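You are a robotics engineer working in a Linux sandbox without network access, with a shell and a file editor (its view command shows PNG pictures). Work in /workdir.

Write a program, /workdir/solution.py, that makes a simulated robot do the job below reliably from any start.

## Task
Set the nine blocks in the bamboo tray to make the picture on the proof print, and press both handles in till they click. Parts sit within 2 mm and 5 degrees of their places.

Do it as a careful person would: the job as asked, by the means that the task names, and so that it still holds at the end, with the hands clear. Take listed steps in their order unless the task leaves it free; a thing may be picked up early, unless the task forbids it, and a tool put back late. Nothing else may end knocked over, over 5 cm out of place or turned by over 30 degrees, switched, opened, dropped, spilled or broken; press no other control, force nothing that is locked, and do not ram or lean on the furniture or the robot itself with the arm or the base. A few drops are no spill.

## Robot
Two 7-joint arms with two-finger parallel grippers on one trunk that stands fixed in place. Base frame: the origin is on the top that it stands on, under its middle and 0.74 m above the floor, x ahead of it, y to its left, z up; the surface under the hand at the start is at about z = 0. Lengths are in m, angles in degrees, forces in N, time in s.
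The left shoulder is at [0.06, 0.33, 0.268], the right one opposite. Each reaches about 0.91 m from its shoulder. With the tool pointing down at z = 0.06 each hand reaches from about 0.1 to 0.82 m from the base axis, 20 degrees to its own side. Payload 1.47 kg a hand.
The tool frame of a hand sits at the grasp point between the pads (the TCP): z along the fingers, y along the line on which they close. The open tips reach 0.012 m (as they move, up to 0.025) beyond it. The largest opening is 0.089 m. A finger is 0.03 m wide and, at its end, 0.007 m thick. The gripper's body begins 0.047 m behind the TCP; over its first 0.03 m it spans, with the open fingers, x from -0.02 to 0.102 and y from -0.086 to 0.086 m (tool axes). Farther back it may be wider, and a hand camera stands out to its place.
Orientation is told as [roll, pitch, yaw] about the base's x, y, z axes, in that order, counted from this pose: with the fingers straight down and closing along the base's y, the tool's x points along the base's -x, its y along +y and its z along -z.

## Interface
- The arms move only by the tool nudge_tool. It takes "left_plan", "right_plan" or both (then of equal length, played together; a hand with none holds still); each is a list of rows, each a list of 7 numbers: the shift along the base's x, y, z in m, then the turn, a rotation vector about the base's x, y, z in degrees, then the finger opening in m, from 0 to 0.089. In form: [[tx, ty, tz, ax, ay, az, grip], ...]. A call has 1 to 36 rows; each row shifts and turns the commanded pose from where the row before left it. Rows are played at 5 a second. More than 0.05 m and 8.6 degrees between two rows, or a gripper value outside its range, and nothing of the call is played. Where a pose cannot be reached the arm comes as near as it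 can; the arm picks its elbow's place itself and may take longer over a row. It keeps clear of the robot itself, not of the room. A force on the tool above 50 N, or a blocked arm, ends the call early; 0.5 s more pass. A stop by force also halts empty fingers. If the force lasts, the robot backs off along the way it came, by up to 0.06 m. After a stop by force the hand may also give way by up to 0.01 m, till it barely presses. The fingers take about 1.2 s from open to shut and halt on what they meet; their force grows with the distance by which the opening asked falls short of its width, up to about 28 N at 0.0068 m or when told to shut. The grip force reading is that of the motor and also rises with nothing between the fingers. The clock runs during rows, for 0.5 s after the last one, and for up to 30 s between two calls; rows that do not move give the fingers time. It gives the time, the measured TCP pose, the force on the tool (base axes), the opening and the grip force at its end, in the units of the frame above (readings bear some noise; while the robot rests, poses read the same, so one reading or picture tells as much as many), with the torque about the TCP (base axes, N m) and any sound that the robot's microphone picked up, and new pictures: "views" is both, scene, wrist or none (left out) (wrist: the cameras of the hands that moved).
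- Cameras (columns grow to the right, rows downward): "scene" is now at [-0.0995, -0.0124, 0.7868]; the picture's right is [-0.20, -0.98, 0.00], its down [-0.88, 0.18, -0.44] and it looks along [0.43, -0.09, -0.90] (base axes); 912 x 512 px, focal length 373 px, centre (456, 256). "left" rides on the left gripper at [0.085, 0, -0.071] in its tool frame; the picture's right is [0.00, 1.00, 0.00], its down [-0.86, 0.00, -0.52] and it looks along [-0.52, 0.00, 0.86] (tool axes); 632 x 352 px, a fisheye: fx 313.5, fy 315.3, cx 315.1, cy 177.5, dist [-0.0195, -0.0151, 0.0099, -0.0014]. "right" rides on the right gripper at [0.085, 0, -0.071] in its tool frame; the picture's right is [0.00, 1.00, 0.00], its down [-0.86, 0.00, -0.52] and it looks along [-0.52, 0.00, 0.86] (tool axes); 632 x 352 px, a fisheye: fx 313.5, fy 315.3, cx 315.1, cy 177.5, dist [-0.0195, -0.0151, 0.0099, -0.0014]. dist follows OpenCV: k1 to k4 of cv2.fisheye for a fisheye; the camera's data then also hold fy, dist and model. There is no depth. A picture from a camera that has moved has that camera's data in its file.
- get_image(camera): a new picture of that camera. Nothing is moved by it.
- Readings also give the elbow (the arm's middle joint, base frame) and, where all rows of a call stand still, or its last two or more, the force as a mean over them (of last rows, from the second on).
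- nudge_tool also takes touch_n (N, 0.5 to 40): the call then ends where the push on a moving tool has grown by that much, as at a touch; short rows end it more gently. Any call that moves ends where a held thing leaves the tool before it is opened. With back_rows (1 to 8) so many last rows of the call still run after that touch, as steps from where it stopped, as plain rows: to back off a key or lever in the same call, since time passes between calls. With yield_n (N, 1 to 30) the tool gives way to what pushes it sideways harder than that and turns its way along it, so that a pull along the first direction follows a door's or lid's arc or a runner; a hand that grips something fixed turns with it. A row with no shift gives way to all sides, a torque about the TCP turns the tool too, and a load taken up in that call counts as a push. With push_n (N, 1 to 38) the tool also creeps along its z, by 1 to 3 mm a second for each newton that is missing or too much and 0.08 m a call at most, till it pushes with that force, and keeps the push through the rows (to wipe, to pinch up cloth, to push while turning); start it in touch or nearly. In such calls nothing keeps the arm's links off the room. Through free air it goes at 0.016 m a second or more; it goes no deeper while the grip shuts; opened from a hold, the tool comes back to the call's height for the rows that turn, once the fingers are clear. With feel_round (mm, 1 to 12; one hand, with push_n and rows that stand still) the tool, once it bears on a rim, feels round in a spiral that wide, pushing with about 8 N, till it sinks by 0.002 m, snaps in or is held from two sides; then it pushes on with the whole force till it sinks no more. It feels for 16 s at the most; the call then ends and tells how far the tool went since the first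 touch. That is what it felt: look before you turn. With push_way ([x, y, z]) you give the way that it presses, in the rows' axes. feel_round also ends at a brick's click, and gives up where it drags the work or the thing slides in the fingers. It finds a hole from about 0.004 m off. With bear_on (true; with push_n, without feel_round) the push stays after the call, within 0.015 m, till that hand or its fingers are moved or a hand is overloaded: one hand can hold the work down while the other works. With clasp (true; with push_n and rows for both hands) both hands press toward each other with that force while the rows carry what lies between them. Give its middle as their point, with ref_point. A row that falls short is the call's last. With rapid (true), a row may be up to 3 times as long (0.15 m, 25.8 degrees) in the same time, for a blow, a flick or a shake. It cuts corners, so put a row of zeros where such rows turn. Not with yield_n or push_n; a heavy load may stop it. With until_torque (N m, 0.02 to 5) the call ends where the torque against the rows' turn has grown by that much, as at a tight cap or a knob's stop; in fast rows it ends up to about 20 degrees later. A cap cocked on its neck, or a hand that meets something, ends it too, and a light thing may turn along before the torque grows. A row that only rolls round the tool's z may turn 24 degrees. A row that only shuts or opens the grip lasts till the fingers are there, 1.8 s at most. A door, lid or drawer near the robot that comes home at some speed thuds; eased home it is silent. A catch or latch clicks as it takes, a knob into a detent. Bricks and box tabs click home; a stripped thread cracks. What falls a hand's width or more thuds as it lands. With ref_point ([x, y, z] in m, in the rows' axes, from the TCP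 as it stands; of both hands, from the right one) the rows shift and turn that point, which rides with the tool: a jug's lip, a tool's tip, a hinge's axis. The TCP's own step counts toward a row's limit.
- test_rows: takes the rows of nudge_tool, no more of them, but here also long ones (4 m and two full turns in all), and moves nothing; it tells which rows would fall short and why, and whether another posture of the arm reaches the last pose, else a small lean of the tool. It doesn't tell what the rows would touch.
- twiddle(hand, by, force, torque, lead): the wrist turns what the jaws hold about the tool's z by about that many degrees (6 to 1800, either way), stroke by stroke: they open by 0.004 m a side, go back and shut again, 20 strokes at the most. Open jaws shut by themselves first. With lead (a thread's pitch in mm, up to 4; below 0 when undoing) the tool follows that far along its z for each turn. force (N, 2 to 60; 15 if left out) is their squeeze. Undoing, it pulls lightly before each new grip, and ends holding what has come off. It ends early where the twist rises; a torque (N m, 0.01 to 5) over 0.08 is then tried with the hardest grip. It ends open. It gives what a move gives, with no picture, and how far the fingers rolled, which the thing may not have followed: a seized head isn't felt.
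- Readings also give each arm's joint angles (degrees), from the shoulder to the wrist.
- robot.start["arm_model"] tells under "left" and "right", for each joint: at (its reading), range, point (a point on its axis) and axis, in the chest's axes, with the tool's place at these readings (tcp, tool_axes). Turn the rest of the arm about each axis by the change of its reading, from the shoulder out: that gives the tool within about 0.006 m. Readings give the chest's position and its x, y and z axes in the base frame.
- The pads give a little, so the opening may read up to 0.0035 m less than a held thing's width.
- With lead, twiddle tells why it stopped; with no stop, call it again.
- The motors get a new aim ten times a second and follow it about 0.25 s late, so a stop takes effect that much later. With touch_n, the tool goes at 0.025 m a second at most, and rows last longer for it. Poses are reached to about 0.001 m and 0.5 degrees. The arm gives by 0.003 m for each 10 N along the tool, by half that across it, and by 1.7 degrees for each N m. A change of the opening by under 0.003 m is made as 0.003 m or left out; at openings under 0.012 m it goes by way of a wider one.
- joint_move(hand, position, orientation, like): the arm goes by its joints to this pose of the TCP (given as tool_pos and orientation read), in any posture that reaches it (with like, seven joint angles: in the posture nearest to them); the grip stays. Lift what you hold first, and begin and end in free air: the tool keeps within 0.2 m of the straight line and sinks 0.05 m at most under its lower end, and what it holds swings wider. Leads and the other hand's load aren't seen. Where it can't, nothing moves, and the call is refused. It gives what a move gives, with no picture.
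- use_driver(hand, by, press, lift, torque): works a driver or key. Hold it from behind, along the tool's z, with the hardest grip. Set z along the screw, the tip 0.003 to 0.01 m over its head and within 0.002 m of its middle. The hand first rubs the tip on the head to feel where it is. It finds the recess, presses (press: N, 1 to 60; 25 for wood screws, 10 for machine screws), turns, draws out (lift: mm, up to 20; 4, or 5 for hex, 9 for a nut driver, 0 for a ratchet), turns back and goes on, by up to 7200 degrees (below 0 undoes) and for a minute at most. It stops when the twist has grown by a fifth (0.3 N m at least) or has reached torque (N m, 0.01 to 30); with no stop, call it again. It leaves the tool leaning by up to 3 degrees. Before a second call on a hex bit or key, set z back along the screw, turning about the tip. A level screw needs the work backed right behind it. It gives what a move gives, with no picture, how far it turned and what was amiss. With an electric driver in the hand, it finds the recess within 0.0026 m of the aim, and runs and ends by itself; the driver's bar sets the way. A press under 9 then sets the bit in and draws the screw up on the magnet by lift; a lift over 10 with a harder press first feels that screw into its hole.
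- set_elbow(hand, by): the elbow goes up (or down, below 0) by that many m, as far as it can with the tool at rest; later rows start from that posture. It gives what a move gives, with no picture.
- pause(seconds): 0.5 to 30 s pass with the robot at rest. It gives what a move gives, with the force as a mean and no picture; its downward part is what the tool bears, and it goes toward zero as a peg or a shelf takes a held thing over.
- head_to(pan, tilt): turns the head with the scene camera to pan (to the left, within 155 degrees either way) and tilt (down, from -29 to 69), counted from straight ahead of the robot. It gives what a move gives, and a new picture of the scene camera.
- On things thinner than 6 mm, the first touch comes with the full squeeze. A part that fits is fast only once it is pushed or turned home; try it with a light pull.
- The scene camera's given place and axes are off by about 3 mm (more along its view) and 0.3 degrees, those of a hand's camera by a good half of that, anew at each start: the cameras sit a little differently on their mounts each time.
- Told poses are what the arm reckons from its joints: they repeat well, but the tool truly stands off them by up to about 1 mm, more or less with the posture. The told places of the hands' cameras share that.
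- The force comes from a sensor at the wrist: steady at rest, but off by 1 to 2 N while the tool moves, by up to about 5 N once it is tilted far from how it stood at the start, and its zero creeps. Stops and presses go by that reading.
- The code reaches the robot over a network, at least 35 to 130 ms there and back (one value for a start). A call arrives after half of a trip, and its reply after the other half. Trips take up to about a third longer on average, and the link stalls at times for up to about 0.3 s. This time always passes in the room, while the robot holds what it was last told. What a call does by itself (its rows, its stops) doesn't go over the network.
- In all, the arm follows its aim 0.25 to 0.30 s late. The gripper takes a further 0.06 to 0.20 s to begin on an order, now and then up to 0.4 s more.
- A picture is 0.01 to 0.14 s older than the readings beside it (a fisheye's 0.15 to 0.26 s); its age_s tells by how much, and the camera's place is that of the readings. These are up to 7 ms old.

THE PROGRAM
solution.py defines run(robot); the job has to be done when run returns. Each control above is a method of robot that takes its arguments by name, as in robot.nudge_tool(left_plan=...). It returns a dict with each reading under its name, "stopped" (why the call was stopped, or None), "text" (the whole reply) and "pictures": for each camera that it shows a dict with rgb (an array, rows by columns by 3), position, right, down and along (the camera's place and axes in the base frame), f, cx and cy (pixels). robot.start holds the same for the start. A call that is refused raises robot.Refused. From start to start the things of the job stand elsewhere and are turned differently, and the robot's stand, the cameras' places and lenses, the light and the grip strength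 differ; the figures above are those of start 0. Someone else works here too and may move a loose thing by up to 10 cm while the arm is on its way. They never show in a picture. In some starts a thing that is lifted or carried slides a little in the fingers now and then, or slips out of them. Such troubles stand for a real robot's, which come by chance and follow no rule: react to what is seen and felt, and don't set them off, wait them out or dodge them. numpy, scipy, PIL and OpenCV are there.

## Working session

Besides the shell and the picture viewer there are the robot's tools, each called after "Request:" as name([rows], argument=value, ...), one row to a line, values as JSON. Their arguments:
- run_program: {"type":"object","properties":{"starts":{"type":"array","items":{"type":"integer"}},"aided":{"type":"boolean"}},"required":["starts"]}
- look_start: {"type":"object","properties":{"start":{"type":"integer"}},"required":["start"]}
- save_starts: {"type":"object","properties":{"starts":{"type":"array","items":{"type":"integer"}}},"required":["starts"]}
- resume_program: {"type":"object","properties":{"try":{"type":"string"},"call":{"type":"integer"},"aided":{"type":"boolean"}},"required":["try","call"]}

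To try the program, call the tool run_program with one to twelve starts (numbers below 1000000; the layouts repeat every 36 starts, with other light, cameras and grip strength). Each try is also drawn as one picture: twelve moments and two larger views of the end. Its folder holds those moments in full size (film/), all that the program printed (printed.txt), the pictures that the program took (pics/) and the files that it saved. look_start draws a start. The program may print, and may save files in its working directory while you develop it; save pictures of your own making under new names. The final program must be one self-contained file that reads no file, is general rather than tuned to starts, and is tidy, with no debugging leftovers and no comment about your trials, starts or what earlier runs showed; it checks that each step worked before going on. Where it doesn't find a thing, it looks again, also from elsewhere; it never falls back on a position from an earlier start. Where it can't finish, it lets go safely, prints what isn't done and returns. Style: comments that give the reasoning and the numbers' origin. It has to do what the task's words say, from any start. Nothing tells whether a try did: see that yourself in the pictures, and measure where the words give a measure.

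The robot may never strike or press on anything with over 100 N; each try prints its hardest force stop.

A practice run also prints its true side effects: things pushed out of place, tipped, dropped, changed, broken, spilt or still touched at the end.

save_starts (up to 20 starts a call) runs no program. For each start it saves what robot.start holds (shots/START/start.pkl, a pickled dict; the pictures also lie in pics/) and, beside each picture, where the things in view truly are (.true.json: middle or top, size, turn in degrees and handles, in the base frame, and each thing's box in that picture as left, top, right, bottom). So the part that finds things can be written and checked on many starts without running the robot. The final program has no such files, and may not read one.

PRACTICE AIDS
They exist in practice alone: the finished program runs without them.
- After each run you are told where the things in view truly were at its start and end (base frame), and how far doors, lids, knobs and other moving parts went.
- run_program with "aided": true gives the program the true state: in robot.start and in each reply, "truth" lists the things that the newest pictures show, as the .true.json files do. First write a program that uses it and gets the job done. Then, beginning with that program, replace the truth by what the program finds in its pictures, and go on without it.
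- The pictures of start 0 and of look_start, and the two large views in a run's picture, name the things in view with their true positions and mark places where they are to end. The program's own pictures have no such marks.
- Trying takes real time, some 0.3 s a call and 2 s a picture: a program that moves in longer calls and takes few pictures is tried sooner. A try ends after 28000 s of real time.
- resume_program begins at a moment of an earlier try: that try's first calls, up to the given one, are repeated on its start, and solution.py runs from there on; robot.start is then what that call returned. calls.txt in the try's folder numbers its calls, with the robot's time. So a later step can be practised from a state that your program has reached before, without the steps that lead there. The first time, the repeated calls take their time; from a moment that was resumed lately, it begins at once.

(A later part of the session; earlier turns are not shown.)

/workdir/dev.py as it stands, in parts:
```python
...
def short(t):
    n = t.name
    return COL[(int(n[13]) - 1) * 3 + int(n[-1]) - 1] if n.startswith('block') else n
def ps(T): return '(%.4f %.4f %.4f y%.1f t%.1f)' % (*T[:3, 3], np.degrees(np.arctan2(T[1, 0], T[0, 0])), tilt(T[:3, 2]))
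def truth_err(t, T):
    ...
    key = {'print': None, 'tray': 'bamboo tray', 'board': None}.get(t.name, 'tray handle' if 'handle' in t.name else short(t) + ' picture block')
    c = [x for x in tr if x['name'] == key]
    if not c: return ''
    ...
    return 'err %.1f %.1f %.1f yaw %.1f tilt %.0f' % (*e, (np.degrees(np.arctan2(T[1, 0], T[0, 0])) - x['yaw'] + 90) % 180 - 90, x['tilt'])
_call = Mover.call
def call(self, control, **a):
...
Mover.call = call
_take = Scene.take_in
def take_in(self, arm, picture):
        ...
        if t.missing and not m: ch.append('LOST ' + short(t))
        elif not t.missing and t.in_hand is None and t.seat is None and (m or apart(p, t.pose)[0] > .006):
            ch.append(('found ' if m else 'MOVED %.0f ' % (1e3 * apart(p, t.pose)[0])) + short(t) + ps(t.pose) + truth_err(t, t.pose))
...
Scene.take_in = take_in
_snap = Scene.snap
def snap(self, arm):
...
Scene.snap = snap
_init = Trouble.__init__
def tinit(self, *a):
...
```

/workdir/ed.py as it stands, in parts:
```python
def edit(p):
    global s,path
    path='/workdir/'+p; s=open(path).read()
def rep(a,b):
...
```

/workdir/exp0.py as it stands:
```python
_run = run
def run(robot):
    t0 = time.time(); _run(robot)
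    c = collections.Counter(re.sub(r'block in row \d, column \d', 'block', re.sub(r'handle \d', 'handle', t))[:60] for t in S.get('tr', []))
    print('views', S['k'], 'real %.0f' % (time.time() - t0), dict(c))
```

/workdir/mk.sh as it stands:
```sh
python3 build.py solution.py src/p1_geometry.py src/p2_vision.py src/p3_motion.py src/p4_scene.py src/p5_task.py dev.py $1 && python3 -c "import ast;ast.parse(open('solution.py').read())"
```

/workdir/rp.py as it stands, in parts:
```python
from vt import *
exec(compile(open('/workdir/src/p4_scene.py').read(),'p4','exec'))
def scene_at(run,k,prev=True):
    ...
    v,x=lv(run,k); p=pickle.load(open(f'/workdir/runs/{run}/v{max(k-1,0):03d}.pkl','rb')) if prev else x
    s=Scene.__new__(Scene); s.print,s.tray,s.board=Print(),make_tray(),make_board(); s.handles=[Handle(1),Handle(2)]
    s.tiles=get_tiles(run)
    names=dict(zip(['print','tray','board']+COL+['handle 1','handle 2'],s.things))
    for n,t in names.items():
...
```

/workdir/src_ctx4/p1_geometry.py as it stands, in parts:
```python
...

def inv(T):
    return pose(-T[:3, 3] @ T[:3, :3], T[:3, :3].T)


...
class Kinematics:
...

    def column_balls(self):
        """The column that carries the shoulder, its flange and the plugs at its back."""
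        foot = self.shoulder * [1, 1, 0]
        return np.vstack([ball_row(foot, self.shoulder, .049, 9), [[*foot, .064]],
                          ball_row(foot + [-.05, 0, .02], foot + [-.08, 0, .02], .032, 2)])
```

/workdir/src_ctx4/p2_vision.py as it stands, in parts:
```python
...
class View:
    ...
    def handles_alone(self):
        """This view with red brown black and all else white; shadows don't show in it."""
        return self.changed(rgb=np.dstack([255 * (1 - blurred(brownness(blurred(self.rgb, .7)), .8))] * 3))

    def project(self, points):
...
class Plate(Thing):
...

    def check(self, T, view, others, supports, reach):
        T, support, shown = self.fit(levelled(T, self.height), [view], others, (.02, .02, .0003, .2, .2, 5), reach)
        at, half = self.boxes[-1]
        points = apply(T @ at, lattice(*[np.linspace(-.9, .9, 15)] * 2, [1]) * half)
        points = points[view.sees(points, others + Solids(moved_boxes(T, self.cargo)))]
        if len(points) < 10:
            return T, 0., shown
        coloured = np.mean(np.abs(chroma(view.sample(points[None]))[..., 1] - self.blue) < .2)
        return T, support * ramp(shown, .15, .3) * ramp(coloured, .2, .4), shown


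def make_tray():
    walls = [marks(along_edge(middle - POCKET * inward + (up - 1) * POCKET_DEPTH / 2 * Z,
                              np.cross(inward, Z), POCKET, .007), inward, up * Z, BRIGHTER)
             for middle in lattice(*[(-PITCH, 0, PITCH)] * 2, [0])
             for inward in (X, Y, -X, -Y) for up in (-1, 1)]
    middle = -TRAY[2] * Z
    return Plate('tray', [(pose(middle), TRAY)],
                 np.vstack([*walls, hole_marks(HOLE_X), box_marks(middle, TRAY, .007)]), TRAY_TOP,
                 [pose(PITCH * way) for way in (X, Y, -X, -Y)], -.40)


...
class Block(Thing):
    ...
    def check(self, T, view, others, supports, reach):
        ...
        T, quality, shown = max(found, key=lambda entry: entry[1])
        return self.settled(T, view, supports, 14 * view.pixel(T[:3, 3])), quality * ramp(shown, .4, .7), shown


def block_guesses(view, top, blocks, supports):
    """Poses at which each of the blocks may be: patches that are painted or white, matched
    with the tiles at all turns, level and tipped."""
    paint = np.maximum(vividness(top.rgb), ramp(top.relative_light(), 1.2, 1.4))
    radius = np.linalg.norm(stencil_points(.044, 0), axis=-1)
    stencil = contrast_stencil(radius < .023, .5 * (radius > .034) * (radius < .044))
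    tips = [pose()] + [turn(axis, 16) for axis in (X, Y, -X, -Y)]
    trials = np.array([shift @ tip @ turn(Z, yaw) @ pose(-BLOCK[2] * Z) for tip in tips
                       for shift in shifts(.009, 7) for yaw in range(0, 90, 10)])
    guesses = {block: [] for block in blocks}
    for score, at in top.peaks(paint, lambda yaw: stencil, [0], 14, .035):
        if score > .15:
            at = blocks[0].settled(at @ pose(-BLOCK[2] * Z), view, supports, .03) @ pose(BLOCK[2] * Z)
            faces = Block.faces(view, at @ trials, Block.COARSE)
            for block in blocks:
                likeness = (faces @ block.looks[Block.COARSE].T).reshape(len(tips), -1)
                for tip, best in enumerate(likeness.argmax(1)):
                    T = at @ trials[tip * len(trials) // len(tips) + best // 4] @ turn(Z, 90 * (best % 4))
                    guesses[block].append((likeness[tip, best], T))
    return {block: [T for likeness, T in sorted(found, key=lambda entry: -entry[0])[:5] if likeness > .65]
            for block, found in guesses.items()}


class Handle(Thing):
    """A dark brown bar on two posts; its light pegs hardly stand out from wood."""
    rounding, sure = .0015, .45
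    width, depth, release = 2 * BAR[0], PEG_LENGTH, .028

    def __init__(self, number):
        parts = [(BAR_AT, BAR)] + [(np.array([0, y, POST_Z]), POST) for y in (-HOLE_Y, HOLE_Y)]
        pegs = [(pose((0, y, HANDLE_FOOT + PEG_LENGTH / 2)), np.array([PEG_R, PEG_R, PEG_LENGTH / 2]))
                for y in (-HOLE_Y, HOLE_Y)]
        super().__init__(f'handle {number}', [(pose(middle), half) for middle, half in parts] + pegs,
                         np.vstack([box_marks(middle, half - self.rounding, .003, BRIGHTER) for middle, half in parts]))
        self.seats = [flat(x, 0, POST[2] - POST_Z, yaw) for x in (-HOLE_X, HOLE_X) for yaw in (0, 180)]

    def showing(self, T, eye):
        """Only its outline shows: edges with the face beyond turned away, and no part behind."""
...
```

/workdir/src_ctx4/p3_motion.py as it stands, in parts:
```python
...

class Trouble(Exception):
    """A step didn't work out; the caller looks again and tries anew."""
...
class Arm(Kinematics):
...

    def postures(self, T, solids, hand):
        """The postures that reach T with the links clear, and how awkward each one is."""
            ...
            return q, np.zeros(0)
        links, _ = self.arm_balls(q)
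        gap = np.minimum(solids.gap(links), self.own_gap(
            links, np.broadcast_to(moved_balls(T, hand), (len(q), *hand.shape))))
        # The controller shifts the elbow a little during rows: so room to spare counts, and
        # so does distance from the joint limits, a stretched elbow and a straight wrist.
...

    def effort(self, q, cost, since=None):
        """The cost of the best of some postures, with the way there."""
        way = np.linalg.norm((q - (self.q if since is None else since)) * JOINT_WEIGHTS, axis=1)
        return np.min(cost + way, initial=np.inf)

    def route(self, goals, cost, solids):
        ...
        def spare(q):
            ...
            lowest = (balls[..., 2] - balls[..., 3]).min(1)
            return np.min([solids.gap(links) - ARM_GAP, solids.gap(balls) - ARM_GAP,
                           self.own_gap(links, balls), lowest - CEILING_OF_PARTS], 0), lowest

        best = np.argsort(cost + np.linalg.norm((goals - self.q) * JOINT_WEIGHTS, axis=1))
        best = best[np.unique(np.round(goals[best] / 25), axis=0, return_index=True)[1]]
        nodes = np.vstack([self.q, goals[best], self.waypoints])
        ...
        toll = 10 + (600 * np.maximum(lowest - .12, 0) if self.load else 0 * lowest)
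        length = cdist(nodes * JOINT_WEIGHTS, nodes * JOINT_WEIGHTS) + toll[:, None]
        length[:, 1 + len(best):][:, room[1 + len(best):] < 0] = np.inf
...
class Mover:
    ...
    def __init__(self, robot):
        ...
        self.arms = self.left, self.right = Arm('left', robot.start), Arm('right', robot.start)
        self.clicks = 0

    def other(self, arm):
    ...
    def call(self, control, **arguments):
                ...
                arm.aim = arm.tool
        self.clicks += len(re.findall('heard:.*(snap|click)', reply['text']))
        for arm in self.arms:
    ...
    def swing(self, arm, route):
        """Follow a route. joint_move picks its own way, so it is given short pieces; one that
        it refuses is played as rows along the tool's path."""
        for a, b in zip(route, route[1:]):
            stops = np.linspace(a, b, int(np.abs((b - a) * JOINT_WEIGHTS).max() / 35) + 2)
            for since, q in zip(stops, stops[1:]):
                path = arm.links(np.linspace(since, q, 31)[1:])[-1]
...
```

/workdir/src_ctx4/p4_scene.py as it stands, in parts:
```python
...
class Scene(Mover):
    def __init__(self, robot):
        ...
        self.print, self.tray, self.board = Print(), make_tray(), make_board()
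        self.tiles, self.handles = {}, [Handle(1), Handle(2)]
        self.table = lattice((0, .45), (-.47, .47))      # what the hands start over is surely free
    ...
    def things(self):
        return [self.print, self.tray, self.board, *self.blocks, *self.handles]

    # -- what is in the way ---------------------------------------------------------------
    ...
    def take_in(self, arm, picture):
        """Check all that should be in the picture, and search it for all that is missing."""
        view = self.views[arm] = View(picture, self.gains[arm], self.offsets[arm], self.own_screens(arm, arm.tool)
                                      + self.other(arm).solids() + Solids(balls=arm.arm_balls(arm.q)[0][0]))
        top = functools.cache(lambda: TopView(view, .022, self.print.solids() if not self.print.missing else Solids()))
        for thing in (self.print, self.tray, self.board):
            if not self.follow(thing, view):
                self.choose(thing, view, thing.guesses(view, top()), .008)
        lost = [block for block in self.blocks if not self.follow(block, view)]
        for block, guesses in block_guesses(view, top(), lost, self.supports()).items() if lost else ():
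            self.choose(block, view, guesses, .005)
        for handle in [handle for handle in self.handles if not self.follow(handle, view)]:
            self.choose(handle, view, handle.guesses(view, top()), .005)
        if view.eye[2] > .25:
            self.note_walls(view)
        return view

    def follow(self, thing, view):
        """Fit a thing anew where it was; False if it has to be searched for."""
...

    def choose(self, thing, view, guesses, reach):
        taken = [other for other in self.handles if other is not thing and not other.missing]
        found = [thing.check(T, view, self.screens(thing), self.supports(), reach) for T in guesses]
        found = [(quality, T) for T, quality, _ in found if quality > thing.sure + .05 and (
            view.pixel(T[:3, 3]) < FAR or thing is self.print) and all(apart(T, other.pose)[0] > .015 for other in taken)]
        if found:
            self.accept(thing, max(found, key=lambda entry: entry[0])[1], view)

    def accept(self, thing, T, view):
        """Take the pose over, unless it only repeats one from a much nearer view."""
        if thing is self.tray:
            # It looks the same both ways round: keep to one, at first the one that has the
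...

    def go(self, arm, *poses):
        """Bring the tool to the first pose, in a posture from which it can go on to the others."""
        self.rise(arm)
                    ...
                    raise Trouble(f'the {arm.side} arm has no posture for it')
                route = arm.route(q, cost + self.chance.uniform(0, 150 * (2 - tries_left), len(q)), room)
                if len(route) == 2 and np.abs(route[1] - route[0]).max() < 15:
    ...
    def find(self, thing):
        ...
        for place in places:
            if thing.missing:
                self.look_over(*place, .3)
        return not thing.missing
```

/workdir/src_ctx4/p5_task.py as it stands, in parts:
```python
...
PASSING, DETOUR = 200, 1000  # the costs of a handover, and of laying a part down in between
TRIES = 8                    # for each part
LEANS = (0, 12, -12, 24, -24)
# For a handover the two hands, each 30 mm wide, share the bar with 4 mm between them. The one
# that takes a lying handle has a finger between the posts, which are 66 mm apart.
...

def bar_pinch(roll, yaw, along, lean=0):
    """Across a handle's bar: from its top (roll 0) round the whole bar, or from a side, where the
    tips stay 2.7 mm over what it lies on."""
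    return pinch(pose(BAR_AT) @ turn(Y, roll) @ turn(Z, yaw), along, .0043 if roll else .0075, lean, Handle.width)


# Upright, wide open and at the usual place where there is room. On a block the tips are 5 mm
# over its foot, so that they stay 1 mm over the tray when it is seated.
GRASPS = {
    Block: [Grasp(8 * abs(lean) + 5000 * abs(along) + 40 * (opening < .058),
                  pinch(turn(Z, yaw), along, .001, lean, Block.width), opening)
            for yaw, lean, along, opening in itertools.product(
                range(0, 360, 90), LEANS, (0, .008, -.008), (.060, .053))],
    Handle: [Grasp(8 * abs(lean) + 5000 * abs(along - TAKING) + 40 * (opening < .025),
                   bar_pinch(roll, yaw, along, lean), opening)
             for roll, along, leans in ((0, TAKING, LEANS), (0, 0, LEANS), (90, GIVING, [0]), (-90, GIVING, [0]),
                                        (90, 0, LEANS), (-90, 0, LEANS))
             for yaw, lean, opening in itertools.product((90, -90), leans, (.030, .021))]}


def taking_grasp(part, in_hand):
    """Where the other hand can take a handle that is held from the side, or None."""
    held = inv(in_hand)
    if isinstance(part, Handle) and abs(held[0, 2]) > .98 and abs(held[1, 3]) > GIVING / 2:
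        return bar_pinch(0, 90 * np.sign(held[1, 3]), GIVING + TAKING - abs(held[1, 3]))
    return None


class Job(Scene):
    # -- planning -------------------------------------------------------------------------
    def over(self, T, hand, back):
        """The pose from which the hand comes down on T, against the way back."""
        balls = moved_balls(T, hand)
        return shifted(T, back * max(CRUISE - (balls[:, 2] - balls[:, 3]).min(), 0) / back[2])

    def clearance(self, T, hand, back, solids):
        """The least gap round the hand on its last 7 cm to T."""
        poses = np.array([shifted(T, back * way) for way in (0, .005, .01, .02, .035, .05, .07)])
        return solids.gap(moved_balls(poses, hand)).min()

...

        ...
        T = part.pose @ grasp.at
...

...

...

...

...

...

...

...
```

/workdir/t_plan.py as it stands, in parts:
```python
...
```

```bash
cd /workdir; export OMP_NUM_THREADS=1; cat > tmp/e1.py <<'E'
import sys; sys.path.insert(0,'/workdir')
from ed import *
edit('src/p1_geometry.py')
between('    def column_balls(self):',None,'''    def column_balls(self):
        """The column that carries the shoulder, all as wide as its flange, and the plugs at its back."""
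        foot = self.shoulder * [1, 1, 0]
        return np.vstack([ball_row(foot, foot + .17 * Z, .064, 7), ball_row(foot + .2 * Z, self.shoulder, .049, 3),
                          ball_row(foot + [-.05, 0, .02], foot + [-.08, 0, .02], .032, 2)])
''')

edit('src/p2_vision.py')
rep('''        """This view with red brown black and all else white; shadows don't show in it."""
        return self.changed(rgb=np.dstack([255 * (1 - blurred(brownness(blurred(self.rgb, .7)), .8))] * 3))
''','''        """This view with red brown black and all else white; shadows don't show in it. The
        nearer it is, the more of the grain can be blurred away."""
        calm = blurred(self.rgb, np.clip(.21 / self.eye[2], .7, 1.4))
        return self.changed(rgb=np.dstack([255 * (1 - blurred(brownness(calm), .8))] * 3))
''')
between('''    def check(self, T, view, others, supports, reach):
        T, support, shown = self.fit(levelled''','def make_tray','''    def check(self, T, view, others, supports, reach):
        """Height and tilt are left a little free: they take up the camera's errors, too. A poor
        fit is tried again from round about, as a pocket's upper edge can pass for its lower one."""
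        fits = []
        for shift in (0 * X, X, Y, -X, -Y):
            rough = self.fit(T @ pose(.004 * shift), [view], others, (.02, .02, .0005, .3, .3, 5), reach)[0]
            fits.append(self.fit(rough, [view], others, (.01, .01, .002, 1.2, 1.2, 3), .003))
            if not .3 < fits[-1][1] < .75 and len(fits) == 1 or fits[-1][1] > .75:
                break
        T, support, shown = max(fits, key=lambda fit: fit[1])
        at, half = self.boxes[-1]
        points = apply(T @ at, lattice(*[np.linspace(-.9, .9, 15)] * 2, [1]) * half)
        points = points[view.sees(points, others + Solids(moved_boxes(T, self.cargo)))]
        if len(points) < 10 or shown < .1 or abs(T[2, 3] - self.height) > .008:
            return T, 0., shown
        coloured = np.mean(np.abs(chroma(view.sample(points[None]))[..., 1] - self.blue) < .2)
        return T, support * ramp(coloured, .2, .4), shown


''')
rep('''        return self.settled(T, view, supports, 14 * view.pixel(T[:3, 3])), quality * ramp(shown, .4, .7), shown


def block_guesses(view, top, blocks, supports):
    """Poses at which each of the blocks may be: patches that are painted or white, matched
    with the tiles at all turns, level and tipped."""
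    paint = np.maximum(vividness(top.rgb), ramp(top.relative_light(), 1.2, 1.4))
    radius = np.linalg.norm(stencil_points(.044, 0), axis=-1)
    stencil = contrast_stencil(radius < .023, .5 * (radius > .034) * (radius < .044))
    tips = [pose()] + [turn(axis, 16) for axis in (X, Y, -X, -Y)]
    trials = np.array([shift @ tip @ turn(Z, yaw) @ pose(-BLOCK[2] * Z) for tip in tips
                       for shift in shifts(.009, 7) for yaw in range(0, 90, 10)])
    guesses = {block: [] for block in blocks}
    for score, at in top.peaks(paint, lambda yaw: stencil, [0], 14, .035):
        if score > .15:
            at = blocks[0].settled(at @ pose(-BLOCK[2] * Z), view, supports, .03) @ pose(BLOCK[2] * Z)
            faces = Block.faces(view, at @ trials, Block.COARSE)
            for block in blocks:
                likeness = (faces @ block.looks[Block.COARSE].T).reshape(len(tips), -1)
                for tip, best in enumerate(likeness.argmax(1)):
                    T = at @ trials[tip * len(trials) // len(tips) + best // 4] @ turn(Z, 90 * (best % 4))
                    guesses[block].append((likeness[tip, best], T))
''','''        return self.settled(T, view, supports, 14 * view.pixel(T[:3, 3])), quality * ramp(shown, .4, .7), shown

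    def fit_held(self, T, views, others, tool, reach=.003):
        """It may have slid farther than edges are looked for, so its face is matched first."""
        in_hand = inv(tool) @ T
        trials = np.array([tool @ varied(in_hand, np.r_[x, 0, z, 0, swing, 0]) for x, z, swing in lattice(
            np.linspace(-.0075, .0075, 11), np.linspace(-.003, .009, 7), (-.2, -.1, 0, .1, .2))])
        starts = (T, trials[self.likeness(views[0], trials)[:, 0].argmax()])
        return max((super(Block, self).fit_held(start, views, others, tool, reach) for start in starts),
                   key=lambda fit: fit[1])


class Back(Thing):
    """Any block that has fallen on its face: a plain square. Its frame has +z on that back."""
    width, release, seats = Block.width, Block.release, []

    def __init__(self):
        super().__init__('block that lies face down', [(pose(), BLOCK)], box_marks(0 * Z, BLOCK - .0004, .003))

    @staticmethod
    def plainness(T, view, half):
        """1 if there is no step of colour within that square, as every tile has; glare is smooth."""
        face = view.sample(apply(T, face_points(14, half) + BLOCK[2] * Z),
                           blurred(view.rgb, .001 / view.pixel(T[:3, 3])))
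        step = max(np.abs(np.diff(face, 2, axis)).max() for axis in (0, 1))
        return ramp(step / (face.max(-1).mean() + 20), .2, .1)

    def guesses(self, view, patches):
        return [T @ turn(Z, yaw) for T in patches if self.plainness(T, view, .012) > .5 for yaw in range(0, 90, 15)]

    def check(self, T, view, others, supports, reach):
        for share in (1.5, 1):
            T, support, shown = self.fit(T, [view], others, (.01, .01, .006, 10, 10, 15), share * reach)
        quality = support * self.plainness(T, view, .02) * ramp(shown, .4, .7) * (tilt(T[:3, 2]) < 40)
        return self.settled(T, view, supports, 14 * view.pixel(T[:3, 3])), quality, shown


def painted_patches(view, top, block, supports):
    """Level poses of blocks, at the patches that are painted or white."""
    paint = np.maximum(vividness(top.rgb), ramp(top.relative_light(), 1.2, 1.4))
    radius = np.linalg.norm(stencil_points(.044, 0), axis=-1)
    stencil = contrast_stencil(radius < .023, .5 * (radius > .034) * (radius < .044))
    return [block.settled(at @ pose(-BLOCK[2] * Z), view, supports, .03)
            for score, at in top.peaks(paint, lambda yaw: stencil, [0], 14, .035) if score > .15]


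def block_guesses(view, patches, blocks):
    """Poses at which each of the blocks may be: the patches are matched with its tile at all
    turns, level and tipped."""
    tips = [pose()] + [turn(axis, 16) for axis in (X, Y, -X, -Y)]
    trials = np.array([pose(BLOCK[2] * Z) @ shift @ tip @ turn(Z, yaw) @ pose(-BLOCK[2] * Z) for tip in tips
                       for shift in shifts(.009, 7) for yaw in range(0, 90, 10)])
    guesses = {block: [] for block in blocks}
    for at in patches:
        faces = Block.faces(view, at @ trials, Block.COARSE)
        for block in blocks:
            likeness = (faces @ block.looks[Block.COARSE].T).reshape(len(tips), -1)
            for tip, best in enumerate(likeness.argmax(1)):
                T = at @ trials[tip * len(trials) // len(tips) + best // 4] @ turn(Z, 90 * (best % 4))
                guesses[block].append((likeness[tip, best], T))
''')

edit('src/p3_motion.py')
rep('''class Trouble(Exception):''','''def ways(a, b, loaded):
    """The cost of going from each of the postures a to each of b. To bend the wrist the other
    way tips the hand by some 45 degrees, from where a load that slips falls badly."""
    a, b = np.atleast_2d(a, b)
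    return cdist(a * JOINT_WEIGHTS, b * JOINT_WEIGHTS) + (350 if loaded else 40) * (a[:, 5:6] * b[:, 5] < 0)


class Trouble(Exception):''')
rep('''    def postures(self, T, solids, hand):''','''    def links_gap(self, links, hand, solids):
        """How far the links keep from the solids, from the arm itself and over all the parts."""
        return np.min([solids.gap(links), self.own_gap(links, hand),
                       (links[..., 2] - links[..., 3]).min(1) - CEILING_OF_PARTS], 0)

    def postures(self, T, solids, hand):''')
rep('''        links, _ = self.arm_balls(q)
        gap = np.minimum(solids.gap(links), self.own_gap(
            links, np.broadcast_to(moved_balls(T, hand), (len(q), *hand.shape))))
''','''        gap = self.links_gap(self.arm_balls(q)[0], np.broadcast_to(moved_balls(T, hand), (len(q), *hand.shape)), solids)
''')
rep('''    def effort(self, q, cost, since=None):
        """The cost of the best of some postures, with the way there."""
        way = np.linalg.norm((q - (self.q if since is None else since)) * JOINT_WEIGHTS, axis=1)
        return np.min(cost + way, initial=np.inf)
''','''    def effort(self, q, cost):
        """The cost of the best of some postures, with the way there."""
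        return np.min(cost + ways(self.q, q, self.load), initial=np.inf)
''')
rep('''            return np.min([solids.gap(links) - ARM_GAP, solids.gap(balls) - ARM_GAP,
                           self.own_gap(links, balls), lowest - CEILING_OF_PARTS], 0), lowest

        best = np.argsort(cost + np.linalg.norm((goals - self.q) * JOINT_WEIGHTS, axis=1))
''','''            gap = np.minimum(self.links_gap(links, balls, solids), solids.gap(balls))
            return np.minimum(gap - ARM_GAP, lowest - CEILING_OF_PARTS), lowest

        best = np.argsort(cost + ways(self.q, goals, self.load)[0])
''')
rep('length = cdist(nodes * JOINT_WEIGHTS, nodes * JOINT_WEIGHTS) + toll[:, None]','length = ways(nodes, nodes, self.load) + toll[:, None]')
rep('''        """Follow a route. joint_move picks its own way, so it is given short pieces; one that
        it refuses is played as rows along the tool's path."""
        for a, b in zip(route, route[1:]):
            stops = np.linspace(a, b, int(np.abs((b - a) * JOINT_WEIGHTS).max() / 35) + 2)
''','''        """Follow a route. joint_move picks its own way, so it is given short pieces, and none
        that tips a load by the 30 degrees that it refuses. A refused piece is played as rows."""
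        for a, b in zip(route, route[1:]):
            pointing = arm.links(np.linspace(a, b, 21))[-1][:, :3, 2]
            tipping = 20 * np.degrees(np.linalg.norm(np.diff(pointing, axis=0), axis=1).max()) if arm.load else 0
            stops = np.linspace(a, b, int(max(np.abs((b - a) * JOINT_WEIGHTS).max() / 35, tipping / 26)) + 2)
''')
rep('''        self.clicks = 0
''','''        self.clicks, self.time = 0, 0.
''')
rep('''        self.clicks += len(''','''        self.time = reply['time']
        self.clicks += len(''')

edit('src/p4_scene.py')
rep("self.tiles, self.handles = {}, [Handle(1), Handle(2)]","self.tiles, self.handles, self.back = {}, [Handle(1), Handle(2)], Back()")
rep("*self.blocks, *self.handles]\n","*self.blocks, *self.handles, self.back]\n")
rep('''        for block, guesses in block_guesses(view, top(), lost, self.supports()).items() if lost else ():
            self.choose(block, view, guesses, .005)
''','''        patches = painted_patches(view, top(), self.back, self.supports()) if lost else []
        for block, guesses in block_guesses(view, patches, lost).items():
            self.choose(block, view, guesses, .005)
        if not (any(block.missing for block in lost) and self.follow(self.back, view)):
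            self.back.pose, self.back.missing = None, True
            if any(block.missing for block in lost):
                self.choose(self.back, view, self.back.guesses(view, patches), .005)
''')
between('    def choose(self','    def accept','''    def choose(self, thing, view, guesses, reach):
        """Take the best of the guesses, if it is good and no part like it is known to be there."""
        rivals = self.blocks if thing is self.back else self.handles if thing in self.handles else []
        taken = [other.pose for other in rivals if other is not thing and not other.missing]
        found = [thing.check(T, view, self.screens(thing), self.supports(), reach) for T in guesses]
        found = [(quality, T) for T, quality, shown in found if quality > thing.sure + .05 and shown > .25
                 and (view.pixel(T[:3, 3]) < FAR or thing is self.print) and all(apart(T, at)[0] > .015 for at in taken)]
        if found:
            self.accept(thing, max(found, key=lambda entry: entry[0])[1], view)

''')
rep('''    def go(self, arm, *poses):
        """Bring the tool to the first pose, in a posture from which it can go on to the others."""''','''    def go(self, arm, *poses, onward=lambda q: 0):
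        """Bring the tool to the first pose, in a posture from which it can go on to the others.
        onward gives what postures will cost after that."""''')
rep("route = arm.route(q, cost + self.chance","route = arm.route(q, cost + onward(q) + self.chance")
rep('''            if thing.missing:
                self.look_over(*place, .3)''','''            if thing.missing and (self.back.missing or thing not in self.blocks):
                self.look_over(*place, .3)''')
E
python3 tmp/e1.py
```

```text
(no output)
```

```bash
cd /workdir; export OMP_NUM_THREADS=1; cat > tmp/e2.py <<'E'
import sys; sys.path.insert(0,'/workdir')
from ed import *
edit('src/p1_geometry.py')
rep('''def inv(T):''','''def squared(R):
    """The nearest pose that is made of quarter turns."""
    return pose(R=max(Rotation.create_group('O').as_matrix(), key=lambda Q: (Q * R).sum()))


def inv(T):''')
edit('src/p2_vision.py')
rep("if not .3 < fits[-1][1] < .75 and len(fits) == 1 or fits[-1][1] > .75:","if fits[-1][1] > .75 or fits[0][1] < .25:")
edit('src/p4_scene.py')
rep('''        if not (any(block.missing for block in lost) and self.follow(self.back, view)):
            self.back.pose, self.back.missing = None, True
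            if any(block.missing for block in lost):
                self.choose(self.back, view, self.back.guesses(view, patches), .005)
''','''        wanted = any(block.missing for block in lost) or self.back.in_hand is not None
        if not (wanted and self.follow(self.back, view)):
            self.back.pose, self.back.missing = None, True
            self.choose(self.back, view, self.back.guesses(view, patches) if wanted else [], .005)
''')
edit('src/p5_task.py')
rep("TRIES = 8                    # for each part\n","TRIES = 8                    # for each part\nTIME_LIMIT = 5400            # s; the job takes about 900\n")
between('def bar_pinch','class Job','''def bar_pinch(roll, yaw, along, lean=0):
    """Across a handle's bar: from its top (roll 0) round the whole bar, or from a side or from
    the pegs' end, where the tips stay some 2.5 mm over what it lies on."""
    return pinch(pose(BAR_AT) @ turn(Y, roll) @ turn(Z, yaw), along, .0043 if roll else .0075, lean, Handle.width)


def block_pinch(frame, along=0, lean=0):
    """The tips are 5 mm over its foot, so that they stay 1 mm over the tray when it is seated."""
    return pinch(frame, along, .001, lean, Block.width)


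# Upright, wide open and at the usual place where there is room.
BLOCK_GRASPS = [Grasp(8 * abs(lean) + 5000 * abs(along) + 40 * (opening < .058),
                      block_pinch(turn(Z, yaw), along, lean), opening)
                for yaw, lean, along, opening in itertools.product(
                    range(0, 360, 90), LEANS, (0, .008, -.008), (.060, .053))]
HANDLE_GRASPS = [Grasp(8 * abs(lean) + 5000 * abs(along - TAKING) + 40 * (opening < .025),
                       bar_pinch(roll, yaw, along, lean), opening)
                 for roll, along, leans in ((0, TAKING, LEANS), (0, 0, LEANS), (90, 0, LEANS), (-90, 0, LEANS),
                                            (90, GIVING, [0]), (-90, GIVING, [0]), (180, GIVING, [0]))
                 for yaw, lean, opening in itertools.product((90, -90), leans, (.030, .021))]


def taking_grasp(part, in_hand):
    """Where the other hand can take a part from its top that is held from elsewhere, or None."""
    held = inv(in_hand)
    if isinstance(part, Back) and held[2, 2] < 0:
        return block_pinch(squared(held[:3, :3]) @ turn(Z, 90))
    if isinstance(part, Handle) and held[2, 2] > -.5 and abs(held[1, 2]) < .2 and abs(held[1, 3]) > GIVING / 2:
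        return bar_pinch(0, 90 * np.sign(held[1, 3]), GIVING + TAKING - abs(held[1, 3]))
    return None


''')
rep('''        """The least gap round the hand on its last 7 cm to T."""
        poses = np.array([shifted(T, back * way) for way in (0, .005,''','''        """The least gap round the hand on its last 7 cm to T; at the very end it may touch down."""
        poses = np.array([shifted(T, back * way) for way in (.0015, .005,''')
rep("    def access(self, arm, T, hand, back, *touched):","    def access(self, arm, T, hand, back, *touched, gap=FINGER_GAP):")
rep("if near > FINGER_GAP and wide","if near > gap and wide")
between('    def grasp_access','    # -- taking a part','''    def grasp_access(self, arm, part, grasp, gap=FINGER_GAP):
        T = part.pose @ grasp.at
        return self.access(arm, T, arm.hand_balls(grasp.opening), -T[:3, 2], part, gap=gap)

    def seat_access(self, arm, part, in_hand, seat):
        hand = np.vstack([arm.hand_balls(part.release), moved_balls(in_hand, part.outline)])
        return self.access(arm, self.tray.pose @ seat @ inv(in_hand), hand, Z, part, self.tray, self.board)

    def onward_costs(self, arm, part, in_hand, q):
        """What it will cost to seat the part once it is held like that, from each of the postures."""
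        taken, costs = taking_grasp(part, in_hand), [np.full(len(q), DETOUR)]
        for seat in part.seats:
            if taken is None:
                ends, cost = self.seat_access(arm, part, in_hand, seat)
                costs.append((np.maximum(ways(q, ends, True) - USUAL_EFFORT, 0) + cost).min(1, initial=np.inf))
            else:
                cost = self.seat_access(self.other(arm), part, inv(taken), seat)[1]
                costs.append(np.full(len(q), PASSING + cost.min(initial=np.inf)))
        return np.min(costs, 0)

    def plan(self, part):
        """The best arm and grasp. One that can't seat the part comes last: it only serves to
        lay the part down where there is more room."""
        best = Plan(np.inf, None, None)
        for grasp in sorted(HANDLE_GRASPS if part in self.handles else BLOCK_GRASPS, key=lambda grasp: grasp.cost):
            for arm in self.arms:
                least = grasp.cost + self.using(arm, part.pose[:3, 3]) + (0 if part.seats else DETOUR)
                if least + USUAL_EFFORT < best.cost:
                    q, cost = self.grasp_access(arm, part, grasp)
                    cost = least + np.maximum(cost + ways(arm.q, q, False)[0], USUAL_EFFORT)
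                    if cost.min(initial=np.inf) < best.cost:
                        cost += self.onward_costs(arm, part, inv(grasp.at), q) if part.seats else 0
                        best = min(best, Plan(cost.min(), arm, grasp), key=lambda plan: plan.cost)
        return best

''')
rep('''                self.go(arm, self.over(T, arm.hand_balls(grasp.opening), -T[:3, 2]), T)
''','''                self.go(arm, self.over(T, arm.hand_balls(grasp.opening), -T[:3, 2]), T,
                        onward=functools.partial(self.onward_costs, arm, part, inv(grasp.at)))
''')
rep("len(self.grasp_access(arm, part, grasp)[0]) > 0","len(self.grasp_access(arm, part, grasp, 0)[0]) > 0")
between('    def hand_over','    # -- setting it down','''    def meeting(self, giver, taken):
        """The giver's pose for a handover: the hands point toward each other, each from its own
        side, and as steeply down as their two grasps allow."""
        held, best = inv(giver.load.in_hand), (np.inf, None)
        across = unit(held[:3, 2] - taken[:3, 2])
        side = unit(np.cross(across, held[:3, 1]))
        frame = pose(R=[side, across, np.cross(side, across)])
        hands = [(arm, at, arm.hand_balls(), self.room(arm, True)) for arm, at in ((giver, held), (self.other(giver), taken))]
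        for x, y, yaw, roll in lattice((.26, .32, .38), (-.1, 0, .1), (-25, 0, 25), range(0, 360, 45)):
            H = flat(x, y, 0, yaw + 90 + 90 * giver.outward) @ turn(Y, roll) @ frame
            H = shifted(H, (CRUISE + .005 - min(self.lowest(arm, H @ at) for arm, at, _, _ in hands)) * Z)
            cost = 3000 * H[2, 3] + 20 * max(tilt(-(H @ at)[:3, 2]) for _, at, _, _ in hands)
            for arm, at, hand, room in hands:
                if cost + USUAL_EFFORT < best[0]:
                    T = H @ at
                    cost += arm.effort(*arm.approach([T @ pose(-.07 * Z), T], room, hand)) + self.shun(arm, T)
                    cost += 1e4 * max(.04 - self.clearance(T, hand, -T[:3, 2], room), 0)
                else:
                    cost = np.inf
            best = min(best, (cost, H @ held), key=lambda option: option[0])
        if best[1] is None:
            raise Trouble('there is no room for a handover')
        return best[1]

    def hand_over(self, giver):
        """A lying handle is taken from its side, a face-down block from its back, and with that
        grasp it can't be set down the right way up. So the other hand takes it by its top."""
        taker, part = self.other(giver), giver.load
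        taken, opening = taking_grasp(part, part.in_hand), part.width + .016
        T = self.meeting(giver, taken)
        self.go(giver, T, T @ pose(-.07 * Z))
        self.go(taker, part.pose @ taken @ pose(-.07 * Z), part.pose @ taken)
        self.grip(taker, opening)
        self.fit_load(giver, self.snap(taker))
        taken = taking_grasp(part, part.in_hand)
        if taken is None:
            raise Trouble(f'the {part.name} has shifted in the fingers')
        self.close_on(taker, part, Grasp(0, taken, opening))
        giver.unload()
        taker.load, part.in_hand = part, inv(taken)
        self.grip(giver, opening)
        self.park(giver)
        return taker

''')
rep("upright = pose(R=np.round(DOWN @ part.in_hand[:3, :3]))","upright = squared(DOWN @ part.in_hand[:3, :3])")
rep("costs = self.seating_costs(arm, part, part.in_hand)","costs = [arm.effort(*self.seat_access(arm, part, part.in_hand, seat)) for seat in part.seats]")
rep('''        for _ in range(4):
            if isinstance(part, Block):''','''        # Should two tries at the sighted place fail, the next ones feel round it.
        for beside in .0007 * np.array([0 * X, 0 * X, X, -X, Y, -Y]):
            if isinstance(part, Block):''')
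rep('''            T = self.tray.pose @ on_rim @ inv(part.in_hand)
            self.line(arm, shifted(arm.aim, (rim''','''            T = self.tray.pose @ on_rim @ inv(part.in_hand) @ pose(beside)
            self.line(arm, shifted(arm.aim, (rim''')
rep('''            if sunk:
                break
''','''            if sunk:
                break
            if arm.tool[2, 3] > rim + .6 * part.depth:       # it has slid down between the fingers
                rim = arm.tool[2, 3]
''')
rep('''    def note_seat(self''','''    def turn_over(self):
        """Which block it is, and how it is turned, shows once it lies face up."""
        try:
            self.set_aside(self.hand_over(self.pick(self.back)))
            self.back.missing = True
        finally:
            for block in self.blocks:
                if block.missing and self.back.pose is not None:
                    block.pose = self.back.pose

    def note_seat(self''')
between('    def set_all','    def draw_tray_in','''    def next_part(self, todo, failures):
        """From right to left, so that the arms change over once; awkward parts wait for more room."""
        if not self.back.missing and failures[self.back] < TRIES:
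            return self.back
        ready = sorted((part for part in todo if not part.missing), key=lambda part: (failures[part], part.pose[1, 3]))
        cost = functools.cache(lambda part: self.plan(part).cost)
        return next((part for part in ready if cost(part) < 550), None) or min(
            ready, key=lambda part: min(cost(part), 3 * DETOUR) + DETOUR * failures[part], default=todo[0])

    def set_all(self, parts):
        failures, sought = collections.Counter(), set()
        while todo := [part for part in parts if part.seat is None and failures[part] < TRIES]:
            if self.time > TIME_LIMIT:
                return
            # What is missing may lie in the way of the rest, so it is looked for first.
            sought |= {part for part in todo if part not in sought and not self.find(part)}
            if not (self.find(self.tray) or self.find(self.tray)):
                raise Trouble('the tray is nowhere to be seen')
            part = self.next_part(todo, failures)
            try:
                if part is self.back:
                    sought.clear()
                    failures[part] += 1
                    self.turn_over()
                else:
                    failures[part] += 4 if part.missing else 1
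                    self.place(part)
            except (Trouble, Slip):
                self.free_hands()

''')
edit('dev.py')
between('_call = Mover.call','_take = Scene','''class Spy:
    def __init__(self, robot): self.r = robot; self.start = robot.start; self.Refused = robot.Refused
    def __getattr__(self, control):
        def f(**a):
            S['n'] = S.get('n', 0) + 1
            try: r = getattr(self.r, control)(**a)
            except self.Refused as e:
                log('  REFUSED', S['n'], control, e, {k: np.round(v, 3) for k, v in a.items() if 'plan' not in k and k != 'hand'}, 'from', S['last']['left_joint angles'], S['last']['right_joint angles']); raise
            if r.get('truth'): S['truth'] = r['truth']
            if control == 'get_image': return r
            S['t'] = r['time']; S['last'] = r
            extra = [l for l in r['text'].split('\\n') if 'heard' in l or 'short' in l]
            if (r['stopped'] and 'as much as was asked' not in str(r['stopped'])) or extra:
                log('  CALL', S['n'], control, extra, str(r['stopped'])[:110], r['left_tool_pos'], r['right_tool_pos'])
            return r
        return f
''')
between('_snap = Scene.snap','_init = Trouble','')
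rep("if n.startswith('block') else n","if n.startswith('block in') else 'back' if 'face' in n else n")
rep("    c = [x for x in tr if x['name'] == key]","    c = [x for x in tr if x['name'] == key or short(t) == 'back' and 'block' in x['name']]")
rep("elif not t.missing and t.in_hand is None and t.seat is None and (m or","elif not t.missing and t.in_hand is None and t.seat is None and (m or p is None or")
open('/workdir/exp0.py','w').write('''_run = run
TIME_LIMIT = 2200
def run(robot):
    t0 = time.time(); _run(Spy(robot))
    c = collections.Counter(re.sub(r'block in row \\d, column \\d', 'block', re.sub(r'handle \\d', 'handle', t)).replace('the ', '')[:30] for t in S.get('tr', []))
    log('END views', S['k'], 'real %.0f' % (time.time() - t0), dict(c))
''')
E
python3 tmp/e2.py; sh mk.sh exp0.py; python3 - <<'E'
import numpy as np
print(np.atleast_2d(np.zeros(7),np.zeros((0,7))))
E
sed -i 's/range(24,36)/range(36)/; s/if p.cost>400/if p.cost>650/' t_plan.py; time python3 t_plan.py
```

```text
(array([[0., 0., 0., 0., 0., 0., 0.]]), array([], shape=(0, 7), dtype=float64))
0 6 []
1 9 []
2 14 []
3 8 []
4 6 []
5 12 []
6 7 []
7 10 ['green[ 0.19 -0.29  0.02] t20 cost 658 right g232']
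8 11 []
9 12 []
10 5 []
11 8 []
12 8 []
13 14 ['white[0.17 0.39 0.01] t19 cost 672 left g232']
14 9 []
15 11 ['green[ 0.16 -0.24  0.02] t0 cost 763 right g232']
16 9 []
17 9 []
18 4 []
19 9 []
20 6 []
21 9 []
22 5 []
23 2 []
24 3 []
25 9 []
26 4 []
27 8 []
28 6 []
29 7 []
30 6 []
31 7 []
32 14 []
33 4 []
34 5 []
35 4 []
real	2m23.543s
user	4m40.346s
sys	0m0.566s
```

```bash
cd /workdir; export OMP_NUM_THREADS=1; cat > tmp/e3.py <<'E'
import sys; sys.path.insert(0,'/workdir')
from ed import *
edit('src/p4_scene.py')
rep('''        """Check all that should be in the picture, and search it for all that is missing."""
        view = self.views[arm] = View(picture, self.gains[arm], self.offsets[arm], self.own_screens(arm, arm.tool)
                                      + self.other(arm).solids() + Solids(balls=arm.arm_balls(arm.q)[0][0]))
''','''        view = self.views[arm] = View(picture, self.gains[arm], self.offsets[arm], self.own_screens(arm, arm.tool)
                                      + self.other(arm).solids() + Solids(balls=arm.arm_balls(arm.q)[0][0]))
        self.study(view)
        if view.eye[2] > .25:
            self.note_walls(view)
        return view

    def study(self, view):
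        """Check all that should be in the picture, and search it for all that is missing."""
''')
rep('''.005)
        if view.eye[2] > .25:
            self.note_walls(view)
        return view
''','''.005)
''')
edit('rp.py')
rep("s.handles=[Handle(1),Handle(2)]","s.handles=[Handle(1),Handle(2)]; s.back=Back()")
rep("['handle 1','handle 2']","['handle 1','handle 2','back']")
edit('vt.py')
rep("else Handle(1) if 'handle' in n","else Back() if n=='back' else Handle(1) if 'handle' in n")
E
python3 tmp/e3.py; cat > tmp/t10.py <<'E'
import sys; sys.path.insert(0,'/workdir')
from rp import *
run=sys.argv[1]; hit=miss=0
for k in range(*map(int,sys.argv[2:5])):
    s,v,x,N=scene_at(run,k); t0=time.time()
    if len(sys.argv)>5:
        for n in COL: N[n].missing=True; N[n].pose=None if N[n].in_hand is None and N[n].seat is None else N[n].pose
        top=TopView(v,.022,s.print.solids()); P=painted_patches(v,top,s.back,s.supports()); G=s.back.guesses(v,P)
        r=[s.back.check(T,v,s.screens(),s.supports(),.005) for T in G]; r=[(q,T) for T,q,sh in r if q>.5 and v.pixel(T[:3,3])<FAR]
        if r:
            q,T=max(r,key=lambda a:a[0]); g=min(x['truth'],key=lambda t:np.linalg.norm(t['centre']-T[:3,3])); print(run,k,'q %.2f'%q,g['name'],g['tilt'],'%.3f px %.4f'%(np.linalg.norm(g['centre']-T[:3,3]),v.pixel(T[:3,3])))
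        continue
    g=tr(x,'green picture block')
    if not g or not v.sees(np.array([g[0]['centre']]))[0] or v.pixel(np.array(g[0]['centre']))>FAR: continue
    s.study(v); P=np.array(g[0]['centre'])
    print(k,'blur %.4f'%v.blur(P),'%.1fs'%(time.time()-t0),None if s.back.missing else ((s.back.pose[:3,3]-P)*1e3,round(np.degrees(np.arctan2(*s.back.pose[1::-1,0]))%90),round(tilt(s.back.pose[:3,2]))))
E
python3 tmp/t10.py 017_start9 274 470 1 > tmp/o1.txt & (python3 tmp/t10.py 017_start13 5 200 2 fp; python3 tmp/t10.py 017_start0 5 110 2 fp;python3 tmp/t10.py 017_start9 5 200 3 fp); wait; head -30 tmp/o1.txt
```

```text
017_start13 15 q 0.61 orange picture block 0 0.012 px 0.0010
017_start13 17 q 0.53 orange picture block 0 0.005 px 0.0010
017_start13 21 q 0.51 bamboo tray 0 0.129 px 0.0010
017_start13 33 q 0.57 tray handle 9 0.235 px 0.0012
017_start13 43 q 0.57 proof print 0 0.162 px 0.0010
017_start13 47 q 0.64 blue picture block 0 0.108 px 0.0010
017_start13 57 q 0.55 blue picture block 0 0.155 px 0.0008
017_start13 61 q 0.63 proof print 0 0.157 px 0.0011
017_start13 63 q 0.75 purple picture block 0 0.016 px 0.0008
017_start13 65 q 0.56 tray handle 90 0.013 px 0.0011
017_start13 69 q 0.68 white picture block 18 0.006 px 0.0014
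017_start13 73 q 0.51 proof print 0 0.157 px 0.0008
017_start13 77 q 0.81 tray handle 90 0.183 px 0.0012
017_start13 85 q 0.62 blue picture block 0 0.116 px 0.0009
017_start13 91 q 0.65 blue picture block 0 0.155 px 0.0013
017_start13 95 q 0.50 blue picture block 0 0.145 px 0.0013
017_start13 97 q 0.69 white picture block 18 0.003 px 0.0013
017_start13 105 q 0.64 blue picture block 0 0.080 px 0.0006
017_start13 111 q 0.65 tray handle 90 0.186 px 0.0009
017_start13 115 q 0.51 red picture block 0 0.049 px 0.0010
017_start13 117 q 0.63 blue picture block 0 0.154 px 0.0013
017_start13 119 q 0.52 red picture block 0 0.040 px 0.0010
017_start13 125 q 0.62 blue picture block 0 0.080 px 0.0006
017_start13 131 q 0.58 blue picture block 0 0.143 px 0.0012
017_start13 159 q 0.54 blue picture block 0 0.153 px 0.0013
017_start13 161 q 0.56 blue picture block 0 0.153 px 0.0013
017_start13 165 q 0.60 purple picture block 0 0.008 px 0.0011
017_start13 169 q 0.55 purple picture block 0 0.008 px 0.0005
017_start13 189 q 0.69 white picture block 0 0.018 px 0.0010
017_start13 191 q 0.61 blue picture block 0 0.150 px 0.0011
017_start13 193 q 0.72 white picture block 0 0.019 px 0.0010
017_start13 197 q 0.51 purple picture block 0 0.009 px 0.0009
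017_start0 23 q 0.72 blue picture block 0 0.051 px 0.0012
017_start0 29 q 0.51 blue picture block 5 0.076 px 0.0012
017_start0 37 q 0.50 orange picture block 0 0.252 px 0.0014
017_start0 53 q 0.63 orange picture block 0 0.054 px 0.0007
017_start0 65 q 0.51 purple picture block 0 0.003 px 0.0009
017_start0 69 q 0.63 orange picture block 0 0.058 px 0.0007
017_start0 73 q 0.58 orange picture block 0 0.057 px 0.0007
017_start0 87 q 0.64 orange picture block 0 0.056 px 0.0007
017_start0 91 q 0.65 orange picture block 0 0.054 px 0.0007
017_start0 101 q 0.70 purple picture block 0 0.001 px 0.0006
017_start9 56 q 0.52 blue picture block 0 0.013 px 0.0010
017_start9 68 q 0.82 blue picture block 0 0.004 px 0.0010
017_start9 80 q 0.69 teal picture block 1 0.072 px 0.0010
017_start9 83 q 0.61 blue picture block 0 0.006 px 0.0010
017_start9 98 q 0.61 tray handle 90 0.077 px 0.0011
274 blur 0.0018 2.4s (array([-1.264,  3.788,  0.182]), 61, 1)
275 blur 0.0010 2.4s (array([-0.236,  1.208,  1.947]), 61, 4)
278 blur 0.0013 1.4s (array([ 0.239, -0.111,  0.715]), 61, 1)
280 blur 0.0010 0.7s (array([-0.021, -0.981,  1.082]), 62, 2)
285 blur 0.0018 0.9s (array([-0.623, -0.847,  0.496]), 61, 1)
289 blur 0.0026 1.7s (array([-2.065,  1.78 ,  0.375]), 61, 0)
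290 blur 0.0030 1.3s None
291 blur 0.0026 1.3s (array([-1.895,  1.515,  0.143]), 61, 0)
296 blur 0.0025 2.2s (array([-3.062,  1.402,  0.317]), 61, 0)
297 blur 0.0033 1.6s (array([-2.876,  1.907,  0.088]), 61, 0)
298 blur 0.0026 2.3s None
303 blur 0.0020 2.6s (array([-3.15 ,  0.425,  0.194]), 62, 1)
311 blur 0.0011 0.9s (array([ 0.327,  0.341, -0.032]), 61, 0)
312 blur 0.0014 1.1s (array([0.102, 0.04 , 0.377]), 61, 1)
314 blur 0.0010 0.6s (array([ 0.121, -1.022,  2.133]), 60, 5)
315 blur 0.0015 0.7s None
318 blur 0.0030 2.3s (array([-1.22 ,  2.86 ,  0.407]), 61, 0)
327 blur 0.0020 3.0s (array([-2.715,  0.414, -0.039]), 62, 0)
328 blur 0.0022 2.4s (array([-3.353,  1.187,  0.33 ]), 61, 0)
329 blur 0.0020 2.7s (array([-3.415,  0.942,  0.365]), 62, 1)
330 blur 0.0025 1.2s (array([-2.164,  0.759, -0.003]), 62, 0)
331 blur 0.0025 1.1s None
332 blur 0.0025 1.7s (array([-2.169,  0.671, -0.038]), 62, 0)
333 blur 0.0025 1.4s (array([-2.961,  1.509,  0.274]), 62, 0)
340 blur 0.0026 1.3s None
345 blur 0.0027 1.3s None
356 blur 0.0022 3.2s (array([-1.356,  0.804,  0.66 ]), 61, 1)
364 blur 0.0011 2.4s (array([1.21 , 1.602, 1.024]), 61, 2)
365 blur 0.0010 2.2s (array([-0.232,  1.13 ,  1.924]), 61, 4)
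376 blur 0.0021 2.9s (array([-4.062,  3.559,  0.04 ]), 61, 0)Traceback (most recent call last):
  File "/workdir/tmp/t10.py", line 11, in <module>
    q,T=max(r,key=lambda a:a[0]); g=min(x['truth'],key=lambda t:np.linalg.norm(t['centre']-T[:3,3])); print(run,k,'q %.2f'%q,g['name'],g['tilt'],'%.3f px %.4f'%(np.linalg.norm(g['centre']-T[:3,3]),v.pixel(T[:3,3])))
                                                                                                                                       ~^^^^^^^^
KeyError: 'tilt'
```

```bash
cd /workdir; export OMP_NUM_THREADS=1; cat > tmp/e4.py <<'E'
import sys; sys.path.insert(0,'/workdir')
from ed import *
edit('src/p2_vision.py')
between('    @staticmethod\n    def plainness','    def guesses(self, view, patches)','''    @staticmethod
    def plainness(T, view, half):
        """1 if that square is painted or white, unlike an empty pocket, and has no step of
        colour in it, as every tile has; glare is smooth."""
        face = view.sample(apply(T, face_points(14, half) + BLOCK[2] * Z),
                           blurred(view.rgb, .001 / view.pixel(T[:3, 3])))
        step = max(np.abs(np.diff(face, 2, axis)).max() for axis in (0, 1))
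        painted = np.maximum(vividness(face), ramp(chroma(face)[..., 1], -.2, -.1)).mean()
        return ramp(step / (face.max(-1).mean() + 20), .2, .1) * ramp(painted, .5, .9)

''')
E
python3 tmp/e4.py; cat > tmp/t11.py <<'E'
import sys; sys.path.insert(0,'/workdir')
from rp import *
ims=[]
for run,a,b,c in eval(sys.argv[1]):
  for k in range(a,b,c):
    s,v,x,N=scene_at(run,k,False)
    top=TopView(v,.022,s.print.solids()); P=painted_patches(v,top,s.back,s.supports()); G=s.back.guesses(v,P)
    r=[s.back.check(T,v,s.screens(),s.supports(),.005) for T in G]; r=[(q,T) for T,q,sh in r if q>.5 and v.pixel(T[:3,3])<FAR and all(apart(T,b.pose)[0]>.015 for b in s.blocks if not b.missing)]
    if r:
        q,T=max(r,key=lambda a:a[0]); u=v.project(T[:3,3]).astype(int); im=np.pad(draw(v,[(s.back,T)],2),((120,120),(120,120),(0,0)))[2*u[1]:2*u[1]+240,2*u[0]:2*u[0]+240].copy()
        cv2.putText(im,'%s %d q%.2f'%(run[9:],k,q),(3,14),0,.5,(0,255,255),1); ims.append(im)
pickle.dump(ims,open(sys.argv[2],'wb'))
E
python3 tmp/t11.py "[('017_start13',5,200,2),('017_start0',5,110,2)]" tmp/i1.pkl & python3 tmp/t11.py "[('017_start9',5,200,2),('017_start9',274,330,1)]" tmp/i2.pkl; wait; python3 -c "
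from vt import *
ims=pickle.load(open('tmp/i1.pkl','rb'))+pickle.load(open('tmp/i2.pkl','rb')); mont(ims[:40],'tmp/a.jpg',8)"
```

```text
(no output)
```

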